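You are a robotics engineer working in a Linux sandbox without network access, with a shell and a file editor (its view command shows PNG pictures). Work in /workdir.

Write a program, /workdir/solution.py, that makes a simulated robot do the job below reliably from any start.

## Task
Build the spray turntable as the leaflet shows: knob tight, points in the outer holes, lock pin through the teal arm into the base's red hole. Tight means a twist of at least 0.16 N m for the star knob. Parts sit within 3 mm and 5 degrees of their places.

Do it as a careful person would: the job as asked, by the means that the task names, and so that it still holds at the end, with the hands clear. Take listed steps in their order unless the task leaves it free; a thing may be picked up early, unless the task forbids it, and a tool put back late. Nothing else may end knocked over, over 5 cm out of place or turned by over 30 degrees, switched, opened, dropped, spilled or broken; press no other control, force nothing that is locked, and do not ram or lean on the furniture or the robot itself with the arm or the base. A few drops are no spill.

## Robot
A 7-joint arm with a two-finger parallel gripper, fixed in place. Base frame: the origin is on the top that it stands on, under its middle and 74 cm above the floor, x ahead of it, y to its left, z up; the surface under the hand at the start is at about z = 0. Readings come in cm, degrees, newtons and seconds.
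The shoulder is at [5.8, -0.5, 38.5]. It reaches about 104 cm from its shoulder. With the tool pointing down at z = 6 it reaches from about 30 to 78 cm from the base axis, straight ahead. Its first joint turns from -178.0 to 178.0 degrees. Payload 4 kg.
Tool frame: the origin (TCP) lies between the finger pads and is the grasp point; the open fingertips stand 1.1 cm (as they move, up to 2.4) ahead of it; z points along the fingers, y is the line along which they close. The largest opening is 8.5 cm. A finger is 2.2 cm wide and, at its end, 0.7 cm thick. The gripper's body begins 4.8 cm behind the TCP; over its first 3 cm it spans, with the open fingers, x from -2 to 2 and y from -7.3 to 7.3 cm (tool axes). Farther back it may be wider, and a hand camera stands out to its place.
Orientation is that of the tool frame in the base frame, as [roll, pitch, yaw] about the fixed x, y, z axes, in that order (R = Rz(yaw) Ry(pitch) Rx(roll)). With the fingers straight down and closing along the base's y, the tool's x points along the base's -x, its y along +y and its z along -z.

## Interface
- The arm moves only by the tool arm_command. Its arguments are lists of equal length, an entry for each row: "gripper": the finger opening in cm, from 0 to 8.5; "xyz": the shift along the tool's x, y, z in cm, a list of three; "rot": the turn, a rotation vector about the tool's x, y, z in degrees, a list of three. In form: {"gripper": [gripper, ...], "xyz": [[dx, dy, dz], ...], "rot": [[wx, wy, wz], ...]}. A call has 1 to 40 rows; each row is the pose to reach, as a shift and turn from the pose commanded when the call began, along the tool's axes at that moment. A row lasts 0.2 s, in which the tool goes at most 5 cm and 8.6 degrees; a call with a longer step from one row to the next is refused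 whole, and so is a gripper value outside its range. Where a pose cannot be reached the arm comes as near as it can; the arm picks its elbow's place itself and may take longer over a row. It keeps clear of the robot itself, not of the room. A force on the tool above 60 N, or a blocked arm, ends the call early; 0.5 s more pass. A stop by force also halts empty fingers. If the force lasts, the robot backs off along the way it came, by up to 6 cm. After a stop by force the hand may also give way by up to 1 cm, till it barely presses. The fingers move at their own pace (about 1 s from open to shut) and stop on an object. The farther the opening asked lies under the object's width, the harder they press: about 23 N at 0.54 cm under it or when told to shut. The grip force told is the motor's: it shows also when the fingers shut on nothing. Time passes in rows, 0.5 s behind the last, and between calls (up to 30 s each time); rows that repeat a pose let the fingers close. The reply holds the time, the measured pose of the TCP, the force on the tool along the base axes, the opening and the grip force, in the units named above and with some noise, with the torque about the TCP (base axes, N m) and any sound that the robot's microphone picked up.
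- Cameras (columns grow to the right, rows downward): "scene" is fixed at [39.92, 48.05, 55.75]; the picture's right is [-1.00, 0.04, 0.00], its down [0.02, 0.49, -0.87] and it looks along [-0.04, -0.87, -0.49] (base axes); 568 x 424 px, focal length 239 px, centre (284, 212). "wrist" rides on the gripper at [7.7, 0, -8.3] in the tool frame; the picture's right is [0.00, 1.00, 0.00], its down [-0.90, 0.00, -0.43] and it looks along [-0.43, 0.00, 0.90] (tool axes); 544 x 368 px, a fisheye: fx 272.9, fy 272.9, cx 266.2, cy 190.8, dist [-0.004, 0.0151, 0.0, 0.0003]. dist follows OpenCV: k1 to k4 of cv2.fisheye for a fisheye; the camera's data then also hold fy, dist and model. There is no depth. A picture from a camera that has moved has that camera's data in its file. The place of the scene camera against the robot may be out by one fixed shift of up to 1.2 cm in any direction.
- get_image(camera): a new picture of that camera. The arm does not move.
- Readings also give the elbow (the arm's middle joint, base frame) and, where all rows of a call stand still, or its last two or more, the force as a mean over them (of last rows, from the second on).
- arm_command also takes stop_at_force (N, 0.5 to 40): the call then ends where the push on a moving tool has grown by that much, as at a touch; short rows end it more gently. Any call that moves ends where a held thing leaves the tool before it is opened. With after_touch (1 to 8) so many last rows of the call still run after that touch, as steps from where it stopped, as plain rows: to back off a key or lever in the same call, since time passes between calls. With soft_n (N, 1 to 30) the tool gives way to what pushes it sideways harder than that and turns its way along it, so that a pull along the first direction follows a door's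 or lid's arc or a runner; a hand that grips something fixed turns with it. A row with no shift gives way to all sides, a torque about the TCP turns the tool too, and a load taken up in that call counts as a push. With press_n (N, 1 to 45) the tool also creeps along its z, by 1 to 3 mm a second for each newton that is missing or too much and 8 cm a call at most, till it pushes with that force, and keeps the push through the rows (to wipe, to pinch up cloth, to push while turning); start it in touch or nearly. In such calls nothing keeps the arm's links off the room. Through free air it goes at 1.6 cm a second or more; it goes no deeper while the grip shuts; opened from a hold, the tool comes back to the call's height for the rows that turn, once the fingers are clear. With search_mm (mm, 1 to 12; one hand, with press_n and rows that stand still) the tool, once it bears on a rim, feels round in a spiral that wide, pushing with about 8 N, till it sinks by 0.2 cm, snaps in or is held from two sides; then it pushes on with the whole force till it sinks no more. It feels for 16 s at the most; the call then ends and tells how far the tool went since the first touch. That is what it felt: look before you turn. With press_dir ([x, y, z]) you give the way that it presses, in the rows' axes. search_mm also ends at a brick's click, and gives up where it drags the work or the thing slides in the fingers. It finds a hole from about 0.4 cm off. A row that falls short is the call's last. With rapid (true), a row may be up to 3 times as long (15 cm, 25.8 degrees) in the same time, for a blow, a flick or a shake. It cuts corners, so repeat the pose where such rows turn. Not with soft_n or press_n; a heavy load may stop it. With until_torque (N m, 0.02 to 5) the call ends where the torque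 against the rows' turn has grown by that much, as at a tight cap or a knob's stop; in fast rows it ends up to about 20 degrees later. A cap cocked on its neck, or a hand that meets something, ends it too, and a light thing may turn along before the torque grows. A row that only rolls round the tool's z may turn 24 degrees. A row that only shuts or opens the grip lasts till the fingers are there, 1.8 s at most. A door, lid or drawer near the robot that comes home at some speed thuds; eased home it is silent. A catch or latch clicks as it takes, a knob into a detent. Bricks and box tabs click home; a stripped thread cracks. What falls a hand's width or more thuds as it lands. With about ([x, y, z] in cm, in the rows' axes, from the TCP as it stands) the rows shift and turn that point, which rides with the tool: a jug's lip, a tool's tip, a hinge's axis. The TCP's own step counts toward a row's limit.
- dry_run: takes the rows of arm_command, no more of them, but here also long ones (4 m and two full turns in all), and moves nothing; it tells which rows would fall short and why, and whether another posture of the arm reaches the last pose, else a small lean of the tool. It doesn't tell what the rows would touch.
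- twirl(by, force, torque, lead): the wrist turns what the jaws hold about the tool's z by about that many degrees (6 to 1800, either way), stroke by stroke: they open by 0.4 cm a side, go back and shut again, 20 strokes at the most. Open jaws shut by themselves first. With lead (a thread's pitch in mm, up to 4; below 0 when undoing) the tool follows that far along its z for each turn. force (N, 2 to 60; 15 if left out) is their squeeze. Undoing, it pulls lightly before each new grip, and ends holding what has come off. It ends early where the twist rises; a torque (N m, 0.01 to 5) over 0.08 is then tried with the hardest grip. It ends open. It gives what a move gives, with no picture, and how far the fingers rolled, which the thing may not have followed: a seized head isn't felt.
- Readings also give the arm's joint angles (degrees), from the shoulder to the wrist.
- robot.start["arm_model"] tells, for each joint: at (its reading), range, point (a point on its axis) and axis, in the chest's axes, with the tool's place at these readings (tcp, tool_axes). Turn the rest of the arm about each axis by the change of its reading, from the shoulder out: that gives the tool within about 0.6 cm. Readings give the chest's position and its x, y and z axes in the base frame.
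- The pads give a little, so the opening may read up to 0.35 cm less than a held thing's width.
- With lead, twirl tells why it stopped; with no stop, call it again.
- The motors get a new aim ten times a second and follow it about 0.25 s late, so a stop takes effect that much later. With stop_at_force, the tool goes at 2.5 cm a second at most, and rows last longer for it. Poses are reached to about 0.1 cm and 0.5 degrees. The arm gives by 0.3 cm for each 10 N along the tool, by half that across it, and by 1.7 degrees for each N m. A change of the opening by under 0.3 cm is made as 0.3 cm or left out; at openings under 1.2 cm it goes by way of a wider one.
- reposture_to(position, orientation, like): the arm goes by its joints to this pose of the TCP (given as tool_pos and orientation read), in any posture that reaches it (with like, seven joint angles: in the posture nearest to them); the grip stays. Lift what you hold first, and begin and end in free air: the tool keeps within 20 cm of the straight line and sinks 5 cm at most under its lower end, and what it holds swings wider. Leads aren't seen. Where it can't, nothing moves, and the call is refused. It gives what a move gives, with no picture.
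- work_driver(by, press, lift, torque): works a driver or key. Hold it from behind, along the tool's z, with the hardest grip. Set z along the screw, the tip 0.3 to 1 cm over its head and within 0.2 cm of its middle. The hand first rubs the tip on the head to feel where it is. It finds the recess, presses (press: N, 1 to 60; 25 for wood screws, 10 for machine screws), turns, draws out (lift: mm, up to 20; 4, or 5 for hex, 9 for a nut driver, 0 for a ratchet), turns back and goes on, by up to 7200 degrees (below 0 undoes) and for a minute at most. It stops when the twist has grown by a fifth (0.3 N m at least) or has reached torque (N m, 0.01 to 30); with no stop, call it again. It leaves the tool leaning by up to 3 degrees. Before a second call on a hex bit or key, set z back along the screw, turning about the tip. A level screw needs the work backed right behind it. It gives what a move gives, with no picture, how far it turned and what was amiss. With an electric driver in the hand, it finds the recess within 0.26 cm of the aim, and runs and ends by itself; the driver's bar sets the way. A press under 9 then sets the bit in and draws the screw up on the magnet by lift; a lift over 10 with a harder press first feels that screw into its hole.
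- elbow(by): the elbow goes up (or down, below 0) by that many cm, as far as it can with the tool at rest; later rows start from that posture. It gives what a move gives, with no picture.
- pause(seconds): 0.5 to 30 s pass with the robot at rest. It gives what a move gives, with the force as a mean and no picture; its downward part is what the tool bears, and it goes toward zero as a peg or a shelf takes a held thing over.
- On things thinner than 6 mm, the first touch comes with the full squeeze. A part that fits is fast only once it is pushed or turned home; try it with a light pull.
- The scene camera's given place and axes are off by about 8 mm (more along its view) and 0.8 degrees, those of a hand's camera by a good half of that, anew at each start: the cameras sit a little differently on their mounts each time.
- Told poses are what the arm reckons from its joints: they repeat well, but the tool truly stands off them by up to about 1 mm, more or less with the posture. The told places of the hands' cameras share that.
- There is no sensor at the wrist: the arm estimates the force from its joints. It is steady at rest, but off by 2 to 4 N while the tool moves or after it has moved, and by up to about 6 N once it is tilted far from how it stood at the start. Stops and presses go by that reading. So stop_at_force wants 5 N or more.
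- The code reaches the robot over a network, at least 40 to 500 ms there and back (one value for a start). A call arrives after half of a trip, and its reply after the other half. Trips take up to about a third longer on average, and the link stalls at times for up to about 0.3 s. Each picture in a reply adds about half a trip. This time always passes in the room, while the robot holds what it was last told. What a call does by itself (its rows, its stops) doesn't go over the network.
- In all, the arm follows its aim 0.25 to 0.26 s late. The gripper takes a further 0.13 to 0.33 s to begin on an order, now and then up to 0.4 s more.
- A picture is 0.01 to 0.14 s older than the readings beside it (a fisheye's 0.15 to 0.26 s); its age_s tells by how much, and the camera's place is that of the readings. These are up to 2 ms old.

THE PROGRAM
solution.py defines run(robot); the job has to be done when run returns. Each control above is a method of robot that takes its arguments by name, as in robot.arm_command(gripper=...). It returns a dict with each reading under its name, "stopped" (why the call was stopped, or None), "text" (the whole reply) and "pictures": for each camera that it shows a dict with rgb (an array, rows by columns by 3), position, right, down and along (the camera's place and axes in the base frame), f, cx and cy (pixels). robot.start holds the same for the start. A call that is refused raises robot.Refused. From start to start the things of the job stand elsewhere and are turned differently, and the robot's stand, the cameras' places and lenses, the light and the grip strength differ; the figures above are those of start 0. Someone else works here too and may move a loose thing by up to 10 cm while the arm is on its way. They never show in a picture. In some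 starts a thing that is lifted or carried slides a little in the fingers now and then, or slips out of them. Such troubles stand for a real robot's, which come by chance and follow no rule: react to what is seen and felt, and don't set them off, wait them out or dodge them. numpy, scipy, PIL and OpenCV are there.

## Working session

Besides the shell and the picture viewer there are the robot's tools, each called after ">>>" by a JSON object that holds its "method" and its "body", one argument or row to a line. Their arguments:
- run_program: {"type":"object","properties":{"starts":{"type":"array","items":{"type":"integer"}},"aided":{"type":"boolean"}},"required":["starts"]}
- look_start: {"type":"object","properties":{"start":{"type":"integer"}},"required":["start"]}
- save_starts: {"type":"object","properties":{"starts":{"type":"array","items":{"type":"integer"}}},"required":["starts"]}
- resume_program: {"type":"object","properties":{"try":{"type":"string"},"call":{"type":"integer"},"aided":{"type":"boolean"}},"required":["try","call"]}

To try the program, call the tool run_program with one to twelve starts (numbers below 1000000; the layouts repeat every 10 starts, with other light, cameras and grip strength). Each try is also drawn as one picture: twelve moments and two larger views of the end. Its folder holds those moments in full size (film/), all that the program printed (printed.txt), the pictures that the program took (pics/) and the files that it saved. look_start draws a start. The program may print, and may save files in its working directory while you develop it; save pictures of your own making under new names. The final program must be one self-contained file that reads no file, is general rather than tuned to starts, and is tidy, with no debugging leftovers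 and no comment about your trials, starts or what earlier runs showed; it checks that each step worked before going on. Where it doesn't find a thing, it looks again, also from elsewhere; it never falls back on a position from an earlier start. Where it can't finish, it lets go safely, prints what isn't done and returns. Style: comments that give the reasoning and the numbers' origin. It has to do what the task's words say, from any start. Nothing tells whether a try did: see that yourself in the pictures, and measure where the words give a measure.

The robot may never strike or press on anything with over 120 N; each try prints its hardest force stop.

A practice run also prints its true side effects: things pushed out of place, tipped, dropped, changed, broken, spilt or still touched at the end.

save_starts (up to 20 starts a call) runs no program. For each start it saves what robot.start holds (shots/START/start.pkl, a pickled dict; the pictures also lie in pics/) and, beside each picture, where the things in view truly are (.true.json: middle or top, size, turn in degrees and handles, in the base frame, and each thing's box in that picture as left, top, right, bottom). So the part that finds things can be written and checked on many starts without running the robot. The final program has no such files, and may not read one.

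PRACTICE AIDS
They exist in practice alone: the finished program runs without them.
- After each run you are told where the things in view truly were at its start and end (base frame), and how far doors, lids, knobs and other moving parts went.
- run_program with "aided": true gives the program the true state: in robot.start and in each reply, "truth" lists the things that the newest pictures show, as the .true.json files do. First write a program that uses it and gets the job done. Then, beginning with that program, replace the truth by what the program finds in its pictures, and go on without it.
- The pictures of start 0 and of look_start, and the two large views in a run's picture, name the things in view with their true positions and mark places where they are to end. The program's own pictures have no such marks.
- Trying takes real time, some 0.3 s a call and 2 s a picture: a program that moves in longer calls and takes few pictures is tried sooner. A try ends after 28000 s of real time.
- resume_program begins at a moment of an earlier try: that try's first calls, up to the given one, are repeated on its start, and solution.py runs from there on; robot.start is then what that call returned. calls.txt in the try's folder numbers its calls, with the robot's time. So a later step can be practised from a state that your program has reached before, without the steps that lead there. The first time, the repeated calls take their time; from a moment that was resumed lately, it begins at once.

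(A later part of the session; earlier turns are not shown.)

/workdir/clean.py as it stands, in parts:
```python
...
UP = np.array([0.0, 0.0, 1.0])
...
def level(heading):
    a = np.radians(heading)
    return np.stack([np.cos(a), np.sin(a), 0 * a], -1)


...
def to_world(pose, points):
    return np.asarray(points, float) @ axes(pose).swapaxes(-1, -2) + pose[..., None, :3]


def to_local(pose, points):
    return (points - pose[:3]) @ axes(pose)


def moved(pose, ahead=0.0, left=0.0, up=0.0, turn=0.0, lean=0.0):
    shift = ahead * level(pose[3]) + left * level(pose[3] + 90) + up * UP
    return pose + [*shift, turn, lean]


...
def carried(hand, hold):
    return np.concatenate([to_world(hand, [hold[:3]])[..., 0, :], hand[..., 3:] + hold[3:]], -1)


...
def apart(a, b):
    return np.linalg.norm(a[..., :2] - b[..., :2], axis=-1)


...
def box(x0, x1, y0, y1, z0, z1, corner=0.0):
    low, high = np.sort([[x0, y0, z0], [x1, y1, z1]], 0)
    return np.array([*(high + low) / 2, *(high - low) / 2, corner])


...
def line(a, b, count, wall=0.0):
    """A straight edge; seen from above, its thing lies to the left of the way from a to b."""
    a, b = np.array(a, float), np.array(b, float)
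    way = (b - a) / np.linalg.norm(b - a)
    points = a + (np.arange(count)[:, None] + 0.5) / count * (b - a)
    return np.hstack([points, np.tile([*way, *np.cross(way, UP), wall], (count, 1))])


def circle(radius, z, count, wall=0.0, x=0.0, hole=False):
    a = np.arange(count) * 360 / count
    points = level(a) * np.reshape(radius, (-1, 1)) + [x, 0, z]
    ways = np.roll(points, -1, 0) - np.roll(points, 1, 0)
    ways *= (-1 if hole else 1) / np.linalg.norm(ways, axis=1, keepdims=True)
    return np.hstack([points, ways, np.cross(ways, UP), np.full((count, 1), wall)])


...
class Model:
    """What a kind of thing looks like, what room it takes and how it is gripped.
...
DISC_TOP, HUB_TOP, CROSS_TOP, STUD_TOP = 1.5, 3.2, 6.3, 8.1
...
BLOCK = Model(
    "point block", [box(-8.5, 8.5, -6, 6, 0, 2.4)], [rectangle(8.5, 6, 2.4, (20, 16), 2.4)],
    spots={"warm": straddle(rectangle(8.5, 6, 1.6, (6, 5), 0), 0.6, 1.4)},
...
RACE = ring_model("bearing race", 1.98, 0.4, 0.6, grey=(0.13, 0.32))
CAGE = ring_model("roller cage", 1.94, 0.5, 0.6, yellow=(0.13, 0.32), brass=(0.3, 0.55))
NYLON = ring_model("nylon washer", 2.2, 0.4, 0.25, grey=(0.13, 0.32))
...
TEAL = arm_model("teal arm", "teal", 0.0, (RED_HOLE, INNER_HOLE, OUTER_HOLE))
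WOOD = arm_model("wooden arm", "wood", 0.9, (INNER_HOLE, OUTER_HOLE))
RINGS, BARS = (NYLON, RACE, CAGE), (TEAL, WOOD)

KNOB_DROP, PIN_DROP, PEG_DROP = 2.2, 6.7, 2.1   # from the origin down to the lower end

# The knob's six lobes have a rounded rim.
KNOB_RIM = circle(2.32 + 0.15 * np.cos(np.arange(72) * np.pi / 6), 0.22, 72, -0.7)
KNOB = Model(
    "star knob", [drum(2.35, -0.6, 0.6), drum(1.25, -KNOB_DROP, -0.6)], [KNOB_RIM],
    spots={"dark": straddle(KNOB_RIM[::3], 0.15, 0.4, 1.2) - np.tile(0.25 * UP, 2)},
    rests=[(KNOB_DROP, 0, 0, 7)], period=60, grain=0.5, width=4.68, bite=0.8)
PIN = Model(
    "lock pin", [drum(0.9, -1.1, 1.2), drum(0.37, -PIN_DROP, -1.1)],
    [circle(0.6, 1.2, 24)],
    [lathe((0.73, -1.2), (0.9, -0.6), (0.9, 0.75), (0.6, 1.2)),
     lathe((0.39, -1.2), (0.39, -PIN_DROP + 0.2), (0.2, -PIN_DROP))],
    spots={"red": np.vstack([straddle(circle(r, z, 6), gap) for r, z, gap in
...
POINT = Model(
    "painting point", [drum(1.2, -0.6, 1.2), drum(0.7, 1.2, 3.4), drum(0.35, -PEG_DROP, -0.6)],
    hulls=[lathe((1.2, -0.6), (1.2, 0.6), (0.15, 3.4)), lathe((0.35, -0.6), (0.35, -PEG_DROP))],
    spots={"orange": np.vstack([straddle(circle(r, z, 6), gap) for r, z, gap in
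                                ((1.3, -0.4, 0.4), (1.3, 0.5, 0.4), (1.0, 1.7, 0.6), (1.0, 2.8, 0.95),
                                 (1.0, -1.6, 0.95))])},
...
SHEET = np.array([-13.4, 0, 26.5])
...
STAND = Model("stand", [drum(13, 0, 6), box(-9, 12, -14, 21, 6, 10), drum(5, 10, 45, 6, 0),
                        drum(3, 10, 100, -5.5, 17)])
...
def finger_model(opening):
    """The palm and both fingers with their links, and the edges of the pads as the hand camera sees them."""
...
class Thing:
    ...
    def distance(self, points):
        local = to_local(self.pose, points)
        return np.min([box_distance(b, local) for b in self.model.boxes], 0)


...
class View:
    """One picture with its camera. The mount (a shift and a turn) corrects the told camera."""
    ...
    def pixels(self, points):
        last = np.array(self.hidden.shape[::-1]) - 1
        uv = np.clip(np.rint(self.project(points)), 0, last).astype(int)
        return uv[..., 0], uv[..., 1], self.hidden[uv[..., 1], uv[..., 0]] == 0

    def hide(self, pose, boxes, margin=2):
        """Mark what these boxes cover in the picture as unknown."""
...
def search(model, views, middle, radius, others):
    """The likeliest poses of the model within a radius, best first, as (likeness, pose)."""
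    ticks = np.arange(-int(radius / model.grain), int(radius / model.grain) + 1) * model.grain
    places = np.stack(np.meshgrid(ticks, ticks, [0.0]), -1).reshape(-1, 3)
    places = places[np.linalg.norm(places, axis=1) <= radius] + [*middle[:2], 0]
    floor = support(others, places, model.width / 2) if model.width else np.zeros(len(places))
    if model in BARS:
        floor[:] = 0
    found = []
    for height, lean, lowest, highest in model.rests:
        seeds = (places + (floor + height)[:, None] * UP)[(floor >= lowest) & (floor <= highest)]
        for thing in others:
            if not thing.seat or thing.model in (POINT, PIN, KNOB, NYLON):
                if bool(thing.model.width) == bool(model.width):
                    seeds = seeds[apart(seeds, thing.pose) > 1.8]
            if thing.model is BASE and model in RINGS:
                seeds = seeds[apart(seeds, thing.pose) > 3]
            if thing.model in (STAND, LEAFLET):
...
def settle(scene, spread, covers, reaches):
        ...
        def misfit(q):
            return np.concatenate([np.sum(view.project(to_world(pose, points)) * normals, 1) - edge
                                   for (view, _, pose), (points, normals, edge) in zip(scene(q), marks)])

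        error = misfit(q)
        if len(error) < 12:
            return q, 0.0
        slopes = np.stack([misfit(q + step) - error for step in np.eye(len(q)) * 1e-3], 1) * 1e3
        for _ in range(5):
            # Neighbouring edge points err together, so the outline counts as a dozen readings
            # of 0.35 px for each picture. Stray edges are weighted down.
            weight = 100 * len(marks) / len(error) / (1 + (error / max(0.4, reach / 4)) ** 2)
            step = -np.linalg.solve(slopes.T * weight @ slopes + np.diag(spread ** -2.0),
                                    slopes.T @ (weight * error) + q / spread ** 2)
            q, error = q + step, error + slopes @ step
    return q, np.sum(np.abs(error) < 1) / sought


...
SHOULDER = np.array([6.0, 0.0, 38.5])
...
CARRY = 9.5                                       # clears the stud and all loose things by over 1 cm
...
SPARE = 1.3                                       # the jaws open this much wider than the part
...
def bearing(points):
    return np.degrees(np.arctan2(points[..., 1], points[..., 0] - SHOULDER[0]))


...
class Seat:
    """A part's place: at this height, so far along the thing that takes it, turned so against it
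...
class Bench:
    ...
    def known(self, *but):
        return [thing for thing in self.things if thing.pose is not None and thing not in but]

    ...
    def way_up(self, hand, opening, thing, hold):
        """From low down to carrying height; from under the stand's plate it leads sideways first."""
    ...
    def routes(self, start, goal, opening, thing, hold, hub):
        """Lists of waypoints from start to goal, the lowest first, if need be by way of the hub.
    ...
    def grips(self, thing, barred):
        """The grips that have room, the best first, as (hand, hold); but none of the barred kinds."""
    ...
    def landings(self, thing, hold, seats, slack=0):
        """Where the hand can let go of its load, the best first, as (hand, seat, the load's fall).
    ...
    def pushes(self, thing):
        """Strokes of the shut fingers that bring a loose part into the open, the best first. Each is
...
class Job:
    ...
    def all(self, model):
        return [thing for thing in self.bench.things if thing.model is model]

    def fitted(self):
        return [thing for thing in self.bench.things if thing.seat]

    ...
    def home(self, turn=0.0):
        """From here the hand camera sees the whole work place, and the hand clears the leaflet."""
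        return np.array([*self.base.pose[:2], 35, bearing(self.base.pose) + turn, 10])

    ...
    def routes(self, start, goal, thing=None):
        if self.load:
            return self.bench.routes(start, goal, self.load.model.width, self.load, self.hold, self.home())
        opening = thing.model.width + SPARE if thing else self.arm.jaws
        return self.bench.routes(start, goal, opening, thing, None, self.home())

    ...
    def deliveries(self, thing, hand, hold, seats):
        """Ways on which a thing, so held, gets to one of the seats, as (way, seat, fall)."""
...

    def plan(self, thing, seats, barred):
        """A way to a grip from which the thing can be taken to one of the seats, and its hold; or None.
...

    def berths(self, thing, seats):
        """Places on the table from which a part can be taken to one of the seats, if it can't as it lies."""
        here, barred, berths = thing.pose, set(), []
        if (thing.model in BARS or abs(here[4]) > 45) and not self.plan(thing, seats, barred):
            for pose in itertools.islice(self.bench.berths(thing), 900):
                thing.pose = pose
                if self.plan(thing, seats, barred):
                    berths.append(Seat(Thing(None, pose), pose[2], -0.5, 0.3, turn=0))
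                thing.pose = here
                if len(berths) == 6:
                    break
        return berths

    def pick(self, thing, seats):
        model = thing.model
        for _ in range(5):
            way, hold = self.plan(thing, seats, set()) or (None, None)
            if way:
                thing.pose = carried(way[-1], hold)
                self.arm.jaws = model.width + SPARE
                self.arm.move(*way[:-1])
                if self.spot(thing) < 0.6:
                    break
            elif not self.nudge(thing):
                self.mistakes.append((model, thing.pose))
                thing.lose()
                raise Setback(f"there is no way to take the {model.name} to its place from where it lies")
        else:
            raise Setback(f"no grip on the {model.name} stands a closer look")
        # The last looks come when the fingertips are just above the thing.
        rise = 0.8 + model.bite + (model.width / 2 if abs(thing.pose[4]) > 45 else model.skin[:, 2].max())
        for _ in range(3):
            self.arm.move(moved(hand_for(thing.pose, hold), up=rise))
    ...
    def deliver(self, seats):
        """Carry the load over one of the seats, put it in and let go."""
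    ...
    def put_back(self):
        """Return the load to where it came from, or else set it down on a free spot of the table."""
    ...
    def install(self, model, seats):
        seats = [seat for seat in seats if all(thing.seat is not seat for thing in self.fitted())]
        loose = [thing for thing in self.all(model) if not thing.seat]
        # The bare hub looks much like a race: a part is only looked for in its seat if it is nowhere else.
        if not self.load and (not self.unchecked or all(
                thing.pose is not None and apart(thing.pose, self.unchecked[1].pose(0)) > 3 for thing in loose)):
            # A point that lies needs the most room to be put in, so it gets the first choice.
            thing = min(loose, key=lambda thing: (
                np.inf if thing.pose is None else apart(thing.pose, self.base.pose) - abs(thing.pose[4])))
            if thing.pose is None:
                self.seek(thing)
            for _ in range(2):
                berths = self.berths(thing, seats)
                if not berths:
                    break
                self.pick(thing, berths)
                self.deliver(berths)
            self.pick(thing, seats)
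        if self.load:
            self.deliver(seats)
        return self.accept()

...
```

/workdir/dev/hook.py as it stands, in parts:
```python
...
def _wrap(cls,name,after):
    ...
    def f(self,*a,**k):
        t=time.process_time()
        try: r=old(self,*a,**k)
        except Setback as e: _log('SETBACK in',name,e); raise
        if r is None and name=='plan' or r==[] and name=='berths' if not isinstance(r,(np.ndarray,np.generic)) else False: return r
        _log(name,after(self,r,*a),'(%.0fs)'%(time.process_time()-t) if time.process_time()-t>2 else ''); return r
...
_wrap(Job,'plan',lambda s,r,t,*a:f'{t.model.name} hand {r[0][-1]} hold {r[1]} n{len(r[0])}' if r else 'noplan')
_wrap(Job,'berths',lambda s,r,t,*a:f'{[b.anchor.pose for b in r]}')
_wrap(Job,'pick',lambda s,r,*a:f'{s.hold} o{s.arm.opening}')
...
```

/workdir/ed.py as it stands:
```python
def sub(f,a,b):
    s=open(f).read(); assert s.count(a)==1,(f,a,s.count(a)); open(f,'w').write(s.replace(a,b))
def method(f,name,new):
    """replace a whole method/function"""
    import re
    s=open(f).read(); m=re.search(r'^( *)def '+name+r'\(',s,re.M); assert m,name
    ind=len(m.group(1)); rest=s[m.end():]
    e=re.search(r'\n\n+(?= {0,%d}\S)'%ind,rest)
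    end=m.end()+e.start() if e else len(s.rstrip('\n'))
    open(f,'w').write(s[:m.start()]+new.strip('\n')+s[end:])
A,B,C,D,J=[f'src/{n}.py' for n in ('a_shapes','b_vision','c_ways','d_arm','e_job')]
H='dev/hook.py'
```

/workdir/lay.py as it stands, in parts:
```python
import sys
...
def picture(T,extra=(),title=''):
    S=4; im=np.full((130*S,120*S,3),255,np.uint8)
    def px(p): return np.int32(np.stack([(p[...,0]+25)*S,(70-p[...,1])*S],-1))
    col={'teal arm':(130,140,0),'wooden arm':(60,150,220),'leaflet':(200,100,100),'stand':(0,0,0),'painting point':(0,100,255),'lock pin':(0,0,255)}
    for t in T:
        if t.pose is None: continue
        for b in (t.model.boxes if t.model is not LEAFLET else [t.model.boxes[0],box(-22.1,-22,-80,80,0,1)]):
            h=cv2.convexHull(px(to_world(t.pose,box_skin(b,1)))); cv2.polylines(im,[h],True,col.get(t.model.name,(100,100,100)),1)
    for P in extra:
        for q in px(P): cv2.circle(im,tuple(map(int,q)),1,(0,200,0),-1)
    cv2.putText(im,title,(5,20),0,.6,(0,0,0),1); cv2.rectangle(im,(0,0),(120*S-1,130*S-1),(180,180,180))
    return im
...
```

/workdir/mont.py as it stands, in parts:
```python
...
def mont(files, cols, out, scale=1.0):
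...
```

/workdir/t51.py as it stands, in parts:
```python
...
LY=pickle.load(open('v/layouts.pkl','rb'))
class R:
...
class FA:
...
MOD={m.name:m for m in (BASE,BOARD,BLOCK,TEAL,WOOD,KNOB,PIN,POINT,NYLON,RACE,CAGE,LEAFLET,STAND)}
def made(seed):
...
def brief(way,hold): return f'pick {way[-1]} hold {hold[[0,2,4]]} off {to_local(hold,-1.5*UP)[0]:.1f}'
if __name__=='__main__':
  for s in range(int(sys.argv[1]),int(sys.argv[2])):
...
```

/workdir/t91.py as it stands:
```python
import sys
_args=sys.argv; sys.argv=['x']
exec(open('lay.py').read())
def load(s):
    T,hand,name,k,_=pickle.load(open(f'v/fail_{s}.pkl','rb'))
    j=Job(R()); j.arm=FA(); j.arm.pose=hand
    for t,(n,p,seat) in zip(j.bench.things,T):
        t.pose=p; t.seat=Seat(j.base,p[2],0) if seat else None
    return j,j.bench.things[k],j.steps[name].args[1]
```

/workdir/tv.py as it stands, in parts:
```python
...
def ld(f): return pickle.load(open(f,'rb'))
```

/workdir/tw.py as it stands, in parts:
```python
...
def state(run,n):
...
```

```bash
cd /workdir; cat > e3.py <<'E'
from ed import *
method(C,'berths','''    def berths(self, thing, base):
        """Free places on the table for a part, the best first. An arm may have to be dragged, so it
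        stays near. A small part goes clear of the cross, to where the hand moves most freely."""
        here, skin, bar = thing.pose, thing.model.skin, thing.model in BARS
        height, lean = min((rest[:2] for rest in thing.model.rests if rest[2] == 0),
                           key=lambda rest: abs(rest[1] - abs(here[4])))
        rest = np.array([*here[:2], height, here[3], lean])
        if bar:
            shifts = [(0, 0)] + [length * level(side)[:2]
                                 for length in (2, 4, 6, 9, 12, 17, 24) for side in range(0, 360, 30)]
            poses = np.array([moved(rest, *shift, turn=turn) for shift in shifts for turn in range(-180, 180, 12)])
            costs = np.linalg.norm(to_world(poses, skin) - to_world(here, skin), axis=-1).max(1)
        else:
            # A part that lies is best taken with its foot towards the robot.
            options = np.array(list(itertools.product(range(33, 62, 7), range(-90, 91, 10), range(-90, 91, 45))))
            out, side, turn = (options + [0, bearing(base), 0]).T
            poses = np.tile(rest, (len(out), 1))
            poses[:, :2], poses[:, 3] = (SHOULDER + out[:, None] * level(side))[:, :2], side + turn + 180
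            costs = apart(poses, here) + np.abs(out - 44) + np.abs(turn) / 4 + 1000 * (apart(poses, base) < 23)
        for pose in poses[np.argsort(costs)]:
            gaps = self.gaps(np.linspace(pose, rest, 8)[:8 if bar else 1], skin, thing)[:, 1:]
            if gaps[0].min() > (0.7 if bar else 1.4) and gaps.min() > -0.05:
                yield pose

    def covered(self, base):
        """The loose parts that the cross would hit, or keep the fingers from."""
        cross, later = Thing(CROSS, base), copy.copy(self)
        later.things = [thing for thing in self.things if thing.model not in BARS] + [cross]
        near = [thing for thing in later.known()
                if thing.model in (NYLON, KNOB, PIN, POINT) and apart(thing.pose, base) < 23]
        return [thing for thing in near
                if cross.distance(to_world(thing.pose, thing.model.skin)).min() < 0
                or not any(later.way_up(hand, thing.model.width, thing, hold) for hand, hold in later.grips(thing, ()))]
''')
method(J,'berths','''    def berths(self, thing, seats):
        """Places on the table that a part can be brought to, and from there to one of the seats, if any."""
        here, barred = thing.pose, set()

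        def leads_on(pose):
            thing.pose = pose
            onward = not seats or self.plan(thing, seats, barred)
            thing.pose = here
            return onward

        poses = filter(leads_on, itertools.islice(self.bench.berths(thing, self.base.pose), 900))
        for _ in range(5 * any(self.bench.grips(thing, ()))):
            berths = [Seat(Thing(None, pose), pose[2], -0.5, 0.3, turn=0) for pose in itertools.islice(poses, 6)]
            if berths and self.plan(thing, berths, set()):
                return berths

    def park(self, thing, seats=()):
        """Set a part down in a better place; tell whether there was one."""
        berths = self.berths(thing, seats)
        if berths:
            self.pick(thing, berths)
            self.deliver(berths)
        return bool(berths)
''')
sub(J,'''        for _ in range(5):
            way, hold = self.plan''','''        for _ in range(7):
            way, hold = self.plan''')
sub(J,'''            elif not self.nudge(thing):
''','''            elif not (seats[0].anchor.model and self.park(thing, seats) or self.nudge(thing)):
''')
sub(J,'''            for _ in range(2):
                berths = self.berths(thing, seats)
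                if not berths:
                    break
                self.pick(thing, berths)
                self.deliver(berths)
''','''            if model in BARS:
                for other in self.bench.covered(self.base.pose):
                    self.park(other)
''')
sub(J,'''        loose = [thing for thing in self.all(model) if not thing.seat]
        # The bare''','''        loose = [thing for thing in self.all(model) if not thing.seat]
        if self.load and self.load.model is not model:
            self.put_back()
        # The bare''')
sub(A,'''RINGS, BARS = (NYLON, RACE, CAGE), (TEAL, WOOD)
''','''RINGS, BARS = (NYLON, RACE, CAGE), (TEAL, WOOD)

# The room that the locked cross takes on the base, with some to spare.
CROSS = Model("cross", [box(-17.6, 17.6, -3, 3, 4.1, 6.7), box(-3, 3, -17.6, 17.6, 4.1, 6.7)])
''')
sub(H,"or r==[] and name=='berths' ","")
sub(H,"f'{[b.anchor.pose for b in r]}'","f'{t.model.name} {[b.anchor.pose for b in r or []][:2]}'")
E
python3 e3.py; ./mk.sh
cat > t90.py <<'E'
# offline planner test, one layout per task, with time limit
import sys,signal,io,os
_args=sys.argv; sys.argv=['x']
exec(open('lay.py').read())
from multiprocessing import Pool; __name__='__main__'
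def made2(seed):
    L=made(seed); g=np.random.default_rng(seed+999); U=g.uniform; D=dict(L)
    T=[Thing(MOD[n],p) for n,p in L[:6]]+[Thing(STAND,np.zeros(5))]
    k=[i for i,(n,p) in enumerate(L) if n=='painting point'][0]; lying=U()<0.6
    while 1:
        p=np.array([*(D['point block'][:3]+U(10,22)*level(U(0,360)))[:2],1.33 if lying else 2.1,U(0,360),111*lying])
        if 25<apart(p,0*p)<78 and all(o.distance(to_world(p,POINT.skin)).min()>1.5 for o in T) and apart(p,D['base'])>13 and to_local(D['leaflet'],p[:3])[0]>3: break
    L[k]=('painting point',p); return L
class TO(Exception): pass
def alarm(*a): raise TO()
class Sim(Job):
    def go(j,t,seats):
        for _ in range(6):
            r=j.plan(t,seats,set())
            if r: break
            if not (seats[0].anchor.model and j.park(t,seats) or j.nudge(t)): return False
        else: return False
        way,hold=r
        w2,seat,fall=next(j.deliveries(t,way[-1],hold,seats))
        t.pose=seat.pose(carried(w2[-1],hold)[3]); j.arm.jaws=t.model.width+SPARE-0.3
        if seat.anchor.model: t.seat=seat
        j.arm.pose=moved(w2[-1],up=max(4,CARRY+2.5-w2[-1][2])); j.arm.pose=j.arm.pose if any(j.routes(j.arm.pose,j.home())) else w2[1]
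        return brief(*r)+f' place {w2[-1]}'
    def park(j,t,seats=()):
        t0=time.time(); B=j.berths(t,seats); here=t.pose
        if not B: j.P('   NOPARK',t.model.name,here,'early'*(not seats),'%.0fs'%(time.time()-t0)); return False
        r=j.go(t,B); j.P('   park',t.model.name,'early'*(not seats),here,'->',t.pose,r,'%.0fs'%(time.time()-t0)); return True
    def nudge(j,t):
        j.arm.jaws=0
        for entry,start,end in itertools.islice(j.bench.pushes(t),40):
            if any(j.routes(j.arm.pose,entry)):
                d=(end-start)*[1,1,0,0,0]; j.P('   push',t.model.name,t.pose,d[:2],'hand',start); t.pose=t.pose+d*(1-0.4/np.linalg.norm(d)); j.arm.pose=entry; return True
        return False
def one(s):
    out=[]; P=lambda *a:out.append(' '.join(map(str,a)))
    j=Sim(R()); j.P=P; j.arm=FA(); T0=time.time()
    for n,p in LY[s][:] if s<10 else made2(s):
        if n!='stand':
            t=next(t for t in j.bench.things if t.model.name==n and t.pose is None); t.pose=p.copy()
    j.arm.pose=j.home(); signal.signal(signal.SIGALRM,alarm)
    lf=j.leaflet.pose
    cross=np.vstack([to_local(lf,to_world(moved(j.base.pose,up=CROSS_TOP-0.9,turn=turn),TEAL.skin)) for turn in (0,90)])
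    gap=np.min(cross[:,0]-SHEET[0]*cross[:,2]/SHEET[2],where=np.abs(cross[:,1])<22,initial=9)
    if gap<0.8: j.leaflet.pose=moved(lf,-min(2-gap,3.2)); P('   leaflet pushed, gap %.1f'%gap)
    for name,f in list(j.steps.items())[:int(os.environ.get('STEPS',99))]:
        if not hasattr(f,'args'): continue
        model,seats=f.args
        t0=time.time(); seats=[x for x in seats if all(t.seat is not x for t in j.fitted())]
        t=min([t for t in j.all(model) if not t.seat],key=lambda t:apart(t.pose,j.base.pose)-abs(t.pose[4]))
        here=t.pose; r=None
        signal.alarm(LIMIT)
        try:
            if model in BARS:
                for o in j.bench.covered(j.base.pose): j.park(o)
            r=j.go(t,seats)
        except TO: P('   TIMEOUT'); t.pose=here; r=None
        signal.alarm(0)
        if not r:
            P('   FAIL',name,t.pose,'%.1fs'%(time.time()-t0),'hand',j.arm.pose)
            pickle.dump(([(x.model.name,x.pose,bool(x.seat)) for x in j.bench.things],j.arm.pose,name,j.bench.things.index(t),[x.pose(0) for x in seats]),open(f'v/fail_{s}.pkl','wb'))
            cv2.imwrite(f'v/fail_{s}.png',picture(j.bench.things,[np.array([x.pose(0) for x in seats]),t.pose[None]],f'{s} {name}'))
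            break
        if model is TEAL: t.pose[3]=j.base.pose[3]
    print('\n'.join(['layout %d %.0fs'%(s,time.time()-T0)]+out),flush=True)
LIMIT=int(os.environ.get('LIMIT',100))
if _args[0]=='t90.py':
    S=range(int(_args[1]),int(_args[2])) if len(_args)==3 and ',' not in _args[1] else eval(_args[1])
    with Pool(2) as p: list(p.imap_unordered(one,S))
E
rm v/fail_*; export OMP_NUM_THREADS=1 OPENBLAS_NUM_THREADS=1; timeout 570 python3 t90.py 0 90 > o1.txt 2>&1; grep -c layout o1.txt; grep -B1 -v layout o1.txt | grep -v '^--' | cut -c1-210
```

```text
1875 solution.py
72
layout 2 2s
   leaflet pushed, gap -1.4
layout 1 11s
   park wooden arm  [   5.    26.5    0.9 -180.     0. ] -> [   6.7   27.5    0.9 -180.     0. ] pick [  16.    26.5    2.5 -180.     0. ] hold [11.  -1.6  0. ] off -11.0 place [  17.7   27.5    2.5 -180.     0
layout 11 4s
   park painting point early [ 45.8  27.    1.3 353.3 111. ] -> [  35.4   45.3    1.3  417.  -111. ] pick [ 44.9  27.1   3.1 533.3 -25. ] hold [  0.   -1.9 -86. ] off -0.4 place [ 35.8  46.    3.1 417.  -25. ] 
layout 15 4s
   park painting point early [ 47.6  36.9   1.3 121.9 111. ] -> [  52.8    4.8    1.3  365.9 -111. ] pick [ 48.1  36.1   3.1 301.9 -40. ] hold [  0.5  -1.9 -71. ] off -0.6 place [ 53.7   4.9   3.1 365.9 -40. ] 
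layout 16 3s
   park star knob early [ 34.   47.9   4.6 -95.1   0. ] -> [  9.7  60.9   2.2 446.5  -0. ] pick [34.  47.9  5.9 24.9  0. ] hold [ 0.  -1.3  0. ] off 0.0 place [  9.7  60.9   3.5 446.5   0. ] 0s
   park lock pin early [ 39.9  47.3   7.1 -95.1   0. ] -> [ 51.1  13.3   1.  331.5 -85. ] pick [39.3 46.4  9.2 54.9 40. ] hold [ -0.5  -2.3 -40. ] off -0.2 place [ 52.8  12.4   2.6 331.5 -45. ] 1s
layout 13 35s
   park lock pin early [  51.8   31.1    7.1 -137.2    0. ] -> [ 38.6 -23.1   1.  324.7 -85. ] pick [50.8 30.6  9.2 27.8 40. ] hold [ -0.5  -2.3 -40. ] off -0.2 place [ 40.2 -24.2   2.6 324.7 -45. ] 2s
   park painting point  [ 67.7  26.1   1.3 175.4 111. ] -> [  33.2   38.4    1.3  414.7 -111. ] pick [ 67.9  26.1   3.3 355.4  -5. ] hold [   0.    -1.9 -106. ] off -0.4 place [ 33.3  38.5   3.3 414.7  -5. ] 17
layout 19 30s
   park painting point  [ 71.5  28.8   1.3 293.2 111. ] -> [  52.6    6.     1.3  367.3 -111. ] pick [ 71.5  28.8   3.3 473.2  -5. ] hold [   0.1   -1.9 -106. ] off -0.4 place [ 52.7   6.    3.3 367.3  -5. ] 15
layout 21 5s
   park star knob early [ 45.5   2.3   4.6 -56.9   0. ] -> [ 59.7   5.7   2.2 366.   -0. ] pick [45.5  2.3  5.9  3.1  0. ] hold [ 0.  -1.3  0. ] off 0.0 place [ 59.7   5.7   3.5 366.    0. ] 0s
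layout 20 41s
   park painting point  [ 23.8  61.2   1.3 298.4 111. ] -> [  19.8   59.4    1.3  482.  -111. ] pick [ 23.6  61.6   3.2 478.4 -15. ] hold [  0.   -1.9 -96. ] off -0.4 place [ 19.5  59.9   3.2 482.  -15. ] 14s
layout 22 30s
   park painting point  [ 61.2  27.8   1.3 219.2 111. ] -> [  52.9    3.6    1.3  364.4 -111. ] pick [ 61.6  28.1   3.2 399.2 -15. ] hold [  0.   -1.9 -96. ] off -0.4 place [ 53.4   3.7   3.2 364.4 -15. ] 15s
layout 25 4s
   park star knob early [ 50.1  36.1   4.6 -70.8   0. ] -> [ 64.1  18.5   2.2 377.6  -0. ] pick [50.1 36.1  5.9 49.2  0. ] hold [ 0.  -1.3  0. ] off 0.0 place [ 64.1  18.5   3.5 377.6   0. ] 0s
layout 26 4s
   park painting point early [ 60.1  24.1   2.1 234.5   0. ] -> [ 52.9   2.9   2.1 363.5  -0. ] pick [ 60.1  24.1   4.  384.5   0. ] hold [ 0.  -1.9  0. ] off 0.0 place [ 52.9   2.9   4.  363.5   0. ] 0s
layout 28 7s
   park wooden arm  [ 12.6  18.6   0.9 -47.9   0. ] -> [ 13.9  22.4   0.9 -47.9   0. ] pick [  3.9  28.3   2.7 -47.9  10. ] hold [ 12.6  -4.1 -10. ] off -12.8 place [  5.1  32.1   2.7 -47.9  10. ] 2s
layout 32 6s
   park painting point early [ 34.   -3.1   2.1 244.1   0. ] -> [ 31.2  21.4   2.1 400.3  -0. ] pick [ 34.   -3.1   4.  349.1   0. ] hold [ 0.  -1.9  0. ] off 0.0 place [ 31.2  21.4   4.  400.3   0. ] 0s
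layout 36 5s
   park star knob early [ 39.    9.8   4.6 -66.6   0. ] -> [ 41.6  30.7   2.2 400.7  -0. ] pick [39.   9.8  5.9 -6.6  0. ] hold [ 0.  -1.3  0. ] off 0.0 place [ 41.6  30.7   3.5 400.7   0. ] 0s
layout 38 3s
   park painting point early [ 52.2  26.4   1.3 323.8 111. ] -> [  45.1   -8.5    1.3  347.8 -111. ] pick [ 51.5  26.9   3.1 503.8 -40. ] hold [  0.5  -1.9 -71. ] off -0.6 place [ 46.   -8.7   3.1 347.8 -40. ] 
layout 41 4s
   park star knob early [ 55.1  33.8   4.6 -82.7   0. ] -> [ 52.1   9.4   2.2 371.5  -0. ] pick [55.1 33.8  5.9 37.3  0. ] hold [ 0.  -1.3  0. ] off 0.0 place [ 52.1   9.4   3.5 371.5   0. ] 0s
layout 43 4s
   park star knob early [41.9 32.4  4.6  4.8  0. ] -> [ 22.1  44.1   2.2 429.9  -0. ] pick [41.9 32.4  5.9 64.8  0. ] hold [ 0.  -1.3  0. ] off 0.0 place [ 22.1  44.1   3.5 429.9   0. ] 0s
layout 31 101s
   TIMEOUT
   FAIL wooden arm [ 18.8   7.4   0.9 -37.    0. ] 100.0s hand [ 45.5   2.9  12.  315.7   0. ]
layout 44 26s
   park painting point  [ 34.4  59.5   1.3 265.5 111. ] -> [  28.1   41.5    1.3  421.9 -111. ] pick [ 34.4  59.7   3.3 445.5 -10. ] hold [   0.2   -1.9 -101. ] off -0.4 place [ 28.2  41.6   3.3 421.9 -10. ] 13
layout 52 3s
   park painting point early [51.4 34.3  2.1 15.5  0. ] -> [ 50.2  15.9   2.1 379.8  -0. ] pick [51.4 34.3  4.  30.5  0. ] hold [ 0.  -1.9  0. ] off 0.0 place [ 50.2  15.9   4.  379.8   0. ] 0s
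layout 53 45s
   park painting point  [ 17.9  61.3   1.3 103.5 111. ] -> [ 20.2  59.3   1.3 166.5 111. ] pick [ 18.1  60.5   3.1 103.5  25. ] hold [ 0.  -1.9 86. ] off 0.4 place [ 21.   59.1   3.1 166.5  25. ] 28s
layout 51 53s
   park wooden arm  [ 4.  24.7  0.9 -7.6  0. ] -> [  5.9  25.5   0.9 172.4  -0. ] pick [ 15.1  23.2   2.7 172.4  15. ] hold [ 10.3  -4.7 -15. ] off -10.8 place [ 16.9  24.    2.7 172.4  15. ] 22s
   park painting point  [ 36.1  41.8   1.3  82.9 111. ] -> [ 29.3  48.7   1.3 289.4 111. ] pick [36.1 41.7  3.3 82.9  5. ] hold [ -0.1  -1.9 106. ] off 0.4 place [ 29.3  48.7   3.3 289.4   5. ] 16s
layout 58 31s
   park painting point  [ 32.7  19.7   1.3  62.4 111. ] -> [  38.3   23.6    1.3  396.1 -111. ] pick [ 32.6  19.6   3.3 242.4 -15. ] hold [  0.3  -1.9 -96. ] off -0.4 place [ 38.5  23.7   3.3 396.1 -15. ] 3s
layout 59 40s
   park star knob early [  49.8   42.7    4.6 -137.5    0. ] -> [ 52.4   7.7   2.2 369.5  -0. ] pick [ 49.8  42.7   5.9 102.5   0. ] hold [ 0.  -1.3  0. ] off 0.0 place [ 52.4   7.7   3.5 369.5   0. ] 0s
   park painting point  [ 68.   34.2   1.3 125.5 111. ] -> [  52.4    7.7    1.3  369.5 -111. ] pick [ 68.1  34.1   3.3 305.5 -10. ] hold [   0.2   -1.9 -101. ] off -0.4 place [ 52.5   7.7   3.3 369.5 -10. ] 16
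layout 62 2s
   park star knob early [ 47.8  45.1   4.6 -60.8   0. ] -> [ 50.6  14.8   2.2 378.3  -0. ] pick [47.8 45.1  5.9 59.2  0. ] hold [ 0.  -1.3  0. ] off 0.0 place [ 50.6  14.8   3.5 378.3   0. ] 0s
layout 65 32s
   park painting point  [ 48.2  47.5   1.3  51.4 111. ] -> [ 37.   52.5   1.3 149.4 111. ] pick [48.  47.2  3.3 51.4 25. ] hold [-0.5 -1.9 86. ] off 0.5 place [ 37.4  52.3   3.3 149.4  25. ] 16s
layout 66 4s
   park star knob early [39.4 26.7  4.6 -4.4  0. ] -> [ 26.3  42.4   2.2 424.4  -0. ] pick [39.4 26.7  5.9 55.6  0. ] hold [ 0.  -1.3  0. ] off 0.0 place [ 26.3  42.4   3.5 424.4   0. ] 0s
layout 68 2s
   park painting point early [ 38.2  37.6   2.1 206.3   0. ] -> [ 32.8  46.9   2.1 420.2  -0. ] pick [ 38.2  37.6   4.  416.3   0. ] hold [ 0.  -1.9  0. ] off 0.0 place [ 32.8  46.9   4.  420.2   0. ] 0s
layout 60 102s
   TIMEOUT
   FAIL painting point 1 [ 46.8   1.7   1.3 265.9 111. ] 100.0s hand [ 44.9 -20.4  12.9 285.    0. ]
layout 71 56s
   park lock pin early [ 52.5  -4.7   7.1 -89.9   0. ] -> [ 42.2  17.    1.  385.1 -85. ] pick [ 51.6  -4.1   9.2 -29.9  40. ] hold [ -0.5  -2.3 -40. ] off -0.2 place [ 44.   17.8   2.6 385.1 -45. ] 1s
   park painting point  [ 67.3  13.4   1.3 229.7 111. ] -> [  58.1   14.1    1.3  375.1 -111. ] pick [ 67.5  13.6   3.3 409.7 -20. ] hold [  0.5  -1.9 -91. ] off -0.4 place [ 58.4  14.2   3.3 375.1 -20. ] 18s
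```

```bash
cd /workdir; cat > t93.py <<'E'
exec(open('tw.py').read())
ims=[]
for s in (220,221,212,213,214,215,216,227,218,219):
    run=f'033_start{s}'; j,v,tr=state(run,4)
    b=j.base.pose; f=np.array([*b[:3],j.leaflet.pose[3]+180,0])
    xs=np.arange(45,-65,-0.4); ys=np.arange(75,-75,-0.4)
    P=to_world(f,np.stack([*np.meshgrid(xs,ys,indexing='ij'),np.zeros((len(xs),len(ys)))],-1).reshape(-1,3))
    acc=np.zeros((len(P),3),np.uint8)
    for n in (3,2,1):
        w=View(ld(f'runs/{run}/{n:03d}.pkl')['pictures']['wrist'],j.mount); w.hide(w.hand,finger_model(8).boxes)
        c,r,seen=w.pixels(P); acc[seen]=w.picture['rgb'][r,c][seen][:,::-1]
    im=acc.reshape(len(xs),len(ys),3).copy()
    for x in (-20,-30,-40): cv2.line(im,(0,int((45-x)/.4)),(12,int((45-x)/.4)),(0,0,255))
    q=to_local(f,SHOULDER); cv2.circle(im,(int((75-q[1])/.4),int((45-q[0])/.4)),4,(0,0,255),-1)
    ims.append(im)
mont(ims,4,'v/lay.png')
E
timeout 300 python3 t93.py
```

```text
(no output)
```

View /workdir/v/lay.png

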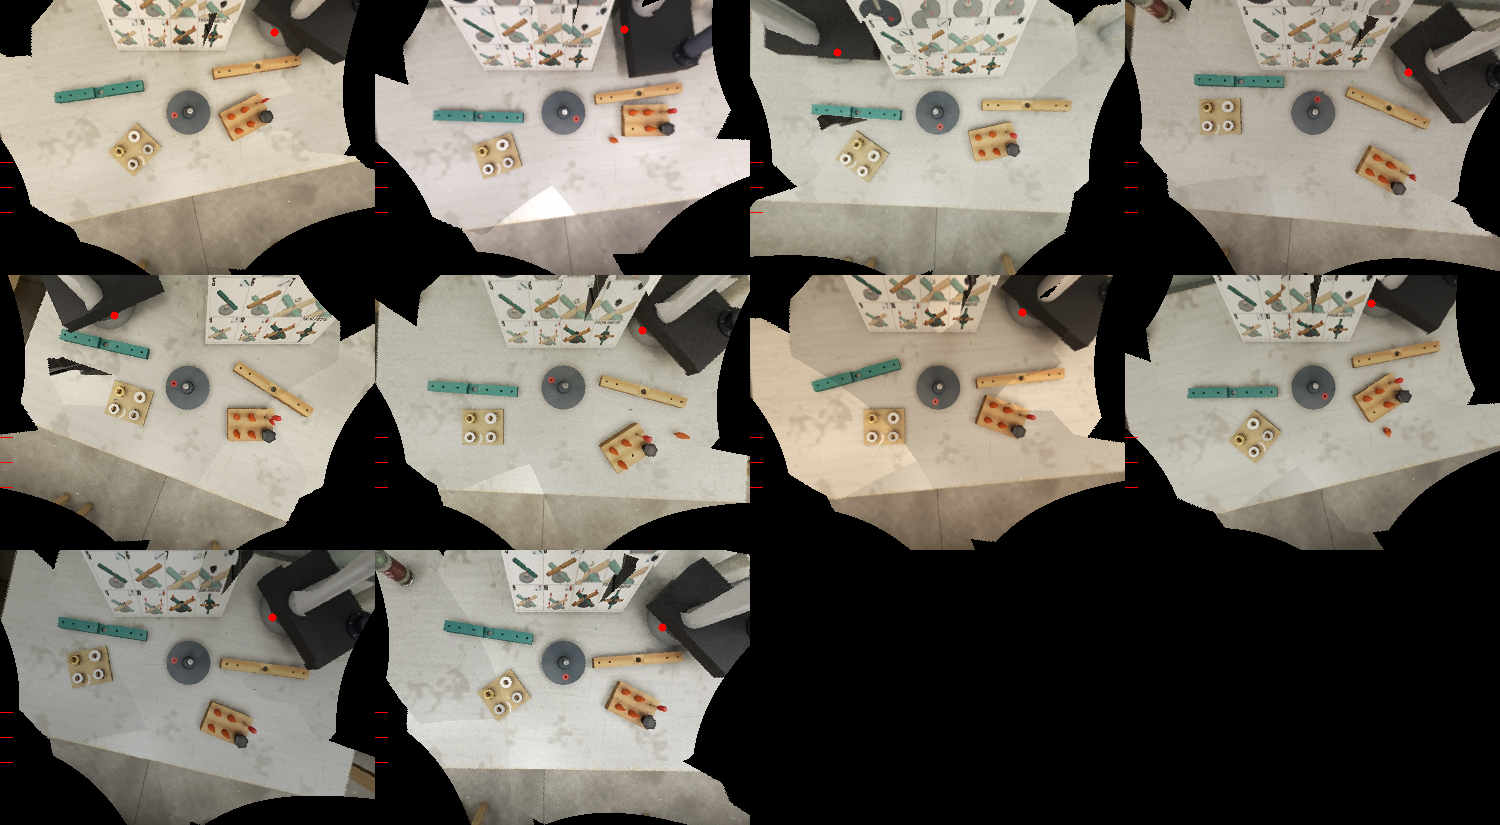

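```bash
cd /workdir; cat > e4.py <<'E'
from ed import *
sub(C,'''            # A part that lies is best taken with its foot towards the robot.
            options = np.array(list(itertools.product(range(33, 62, 7), range(-90, 91, 10), range(-90, 91, 45))))
            out, side, turn = (options + [0, bearing(base), 0]).T
            poses = np.tile(rest, (len(out), 1))
            poses[:, :2], poses[:, 3] = (SHOULDER + out[:, None] * level(side))[:, :2], side + turn + 180
            costs = apart(poses, here) + np.abs(out - 44) + np.abs(turn) / 4 + 1000 * (apart(poses, base) < 23)
''','''            # The table's edge is over 35 cm from the base. A part that lies is best taken foot first.
            out, side, turn = np.array(list(itertools.product((23, 27, 31), range(0, 360, 12), range(-90, 91, 45)))).T
            poses = np.tile(rest, (len(out), 1))
            poses[:, :2] = base[:2] + out[:, None] * level(side)[:, :2]
            poses[:, 3] = bearing(poses) + turn + 180
            costs = apart(poses, here) / 2 + np.abs(apart(poses, SHOULDER) - 44) + np.abs(turn) / 4
''')
E
python3 e4.py; ./mk.sh; cat > t92.py <<'E'
exec(open('t91.py').read())
import cProfile,pstats
j,t,seats=load(60); print(t.pose,[x.pose(0) for x in seats],[apart(x.pose(0),SHOULDER) for x in seats])
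for h in (-71,-76,-81,-86,-91,-96):
    hold=np.array([0,0,-1.9,0,h]); L=j.bench.landings(t,hold,seats); print(h,len(L),L[:1] and L[0][0])
    if L:
        print([bool(j.bench.way_up(l[0],2.4,t,hold)) for l in L[:10]])
E
timeout 300 python3 t92.py; python3 mont.py v/lay.png 4 1.5 v/fail_*.png
```

```text
1875 solution.py
[ 46.8   1.7   1.3 265.9 111. ] [array([ 43.3, -29.7,   6.9,   0. ,   0. ]), array([48.6, -0.2,  6.9,  0. ,  0. ]), array([ 60.7, -17.7,   6.9,   0. ,   0. ]), array([ 31.2, -12.3,   6.9,   0. ,   0. ])] [np.float64(47.6634281947452), np.float64(42.60520884786368), np.float64(57.465512673448465), np.float64(28.01287313760312)]
-71 21 [ 59.8 -16.1   8.3 300.   71. ]
[True, True, True, True, True, True, True, True, True, True]
-76 22 [ 59.8 -16.1   8.1 300.   76. ]
[True, False, True, True, True, True, True, True, True, True]
-81 13 [ 60.2 -15.8   7.9 285.   81. ]
[True, True, True, True, True, True, True, True, True, True]
-86 10 [ 60.7 -15.8   7.8 270.   86. ]
[True, True, True, True, True, True, True, True, True, True]
-91 6 [ 47.7   1.4   7.5 300.   91. ]
[True, True, True, True, True, True]
-96 0 []
```

View /workdir/v/lay.png

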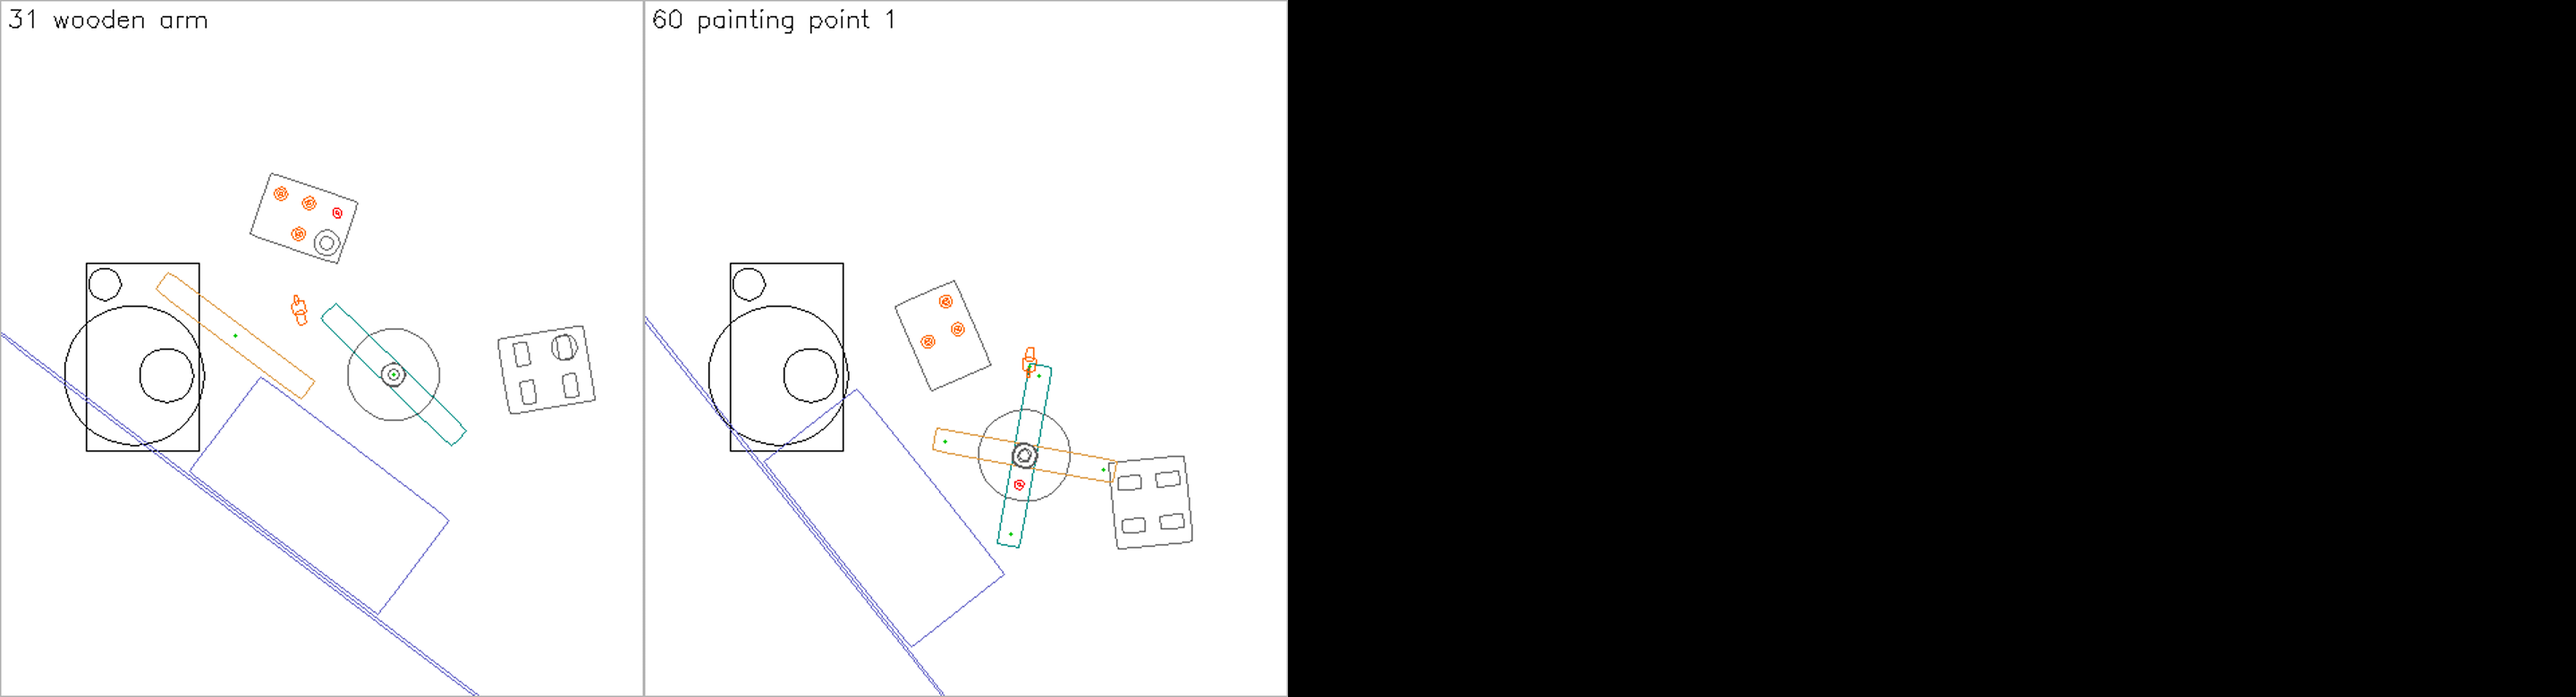

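```bash
cd /workdir; cat > e5.py <<'E'
from ed import *
sub(C,'''                if cross.distance(to_world(thing.pose, thing.model.skin)).min() < 0
''','''                if cross.distance(to_world(thing.pose, [*thing.model.skin, (5 - thing.pose[2]) * UP])).min() < 0
''')
E
cat > t92.py <<'E'
exec(open('t91.py').read())
import cProfile,pstats
j,t,seats=load(60); t.pose=np.array([67.7,26.1,1.33,175.4,111.])
def f():
    print(j.plan(t,seats,set())); print(len(j.berths(t,seats)))
cProfile.run('f()','v/prof'); pstats.Stats('v/prof').sort_stats('cumtime').print_stats(18)
E
OMP_NUM_THREADS=1 timeout 300 python3 t92.py | cut -c1-130 | tail -28
```

```text
Sun Dec 27 07:51:07 2026    v/prof

         5748947 function calls (5748925 primitive calls) in 22.425 seconds

   Ordered by: cumulative time
   List reduced from 190 to 18 due to restriction <18>

   ncalls  tottime  percall  cumtime  percall filename:lineno(function)
        1    0.000    0.000   22.425   22.425 {built-in method builtins.exec}
        1    0.000    0.000   22.425   22.425 <string>:1(<module>)
        1    0.000    0.000   22.425   22.425 /workdir/t92.py:4(f)
        8    0.013    0.002   22.392    2.799 <string>:1452(plan)
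       92    0.121    0.001   21.776    0.237 <string>:913(landings)
      221    5.294    0.024   17.493    0.079 <string>:822(gaps)
      101    0.044    0.000   17.281    0.171 <string>:903(tightness)
     4814    6.454    0.001    6.454    0.001 <string>:104(box_distance)
    56661    2.315    0.000    4.044    0.000 <string>:56(to_local)
        1    0.000    0.000    3.612    3.612 <string>:1476(berths)
        6    0.000    0.000    3.495    0.582 <string>:1480(leads_on)
   112858    1.112    0.000    3.364    0.000 <string>:40(axes)
   348787    1.139    0.000    2.703    0.000 <string>:35(level)
    51847    0.073    0.000    1.668    0.000 <string>:758(tips)
    15306    1.666    0.000    1.666    0.000 {method 'nonzero' of 'numpy.ndarray' objects}
```

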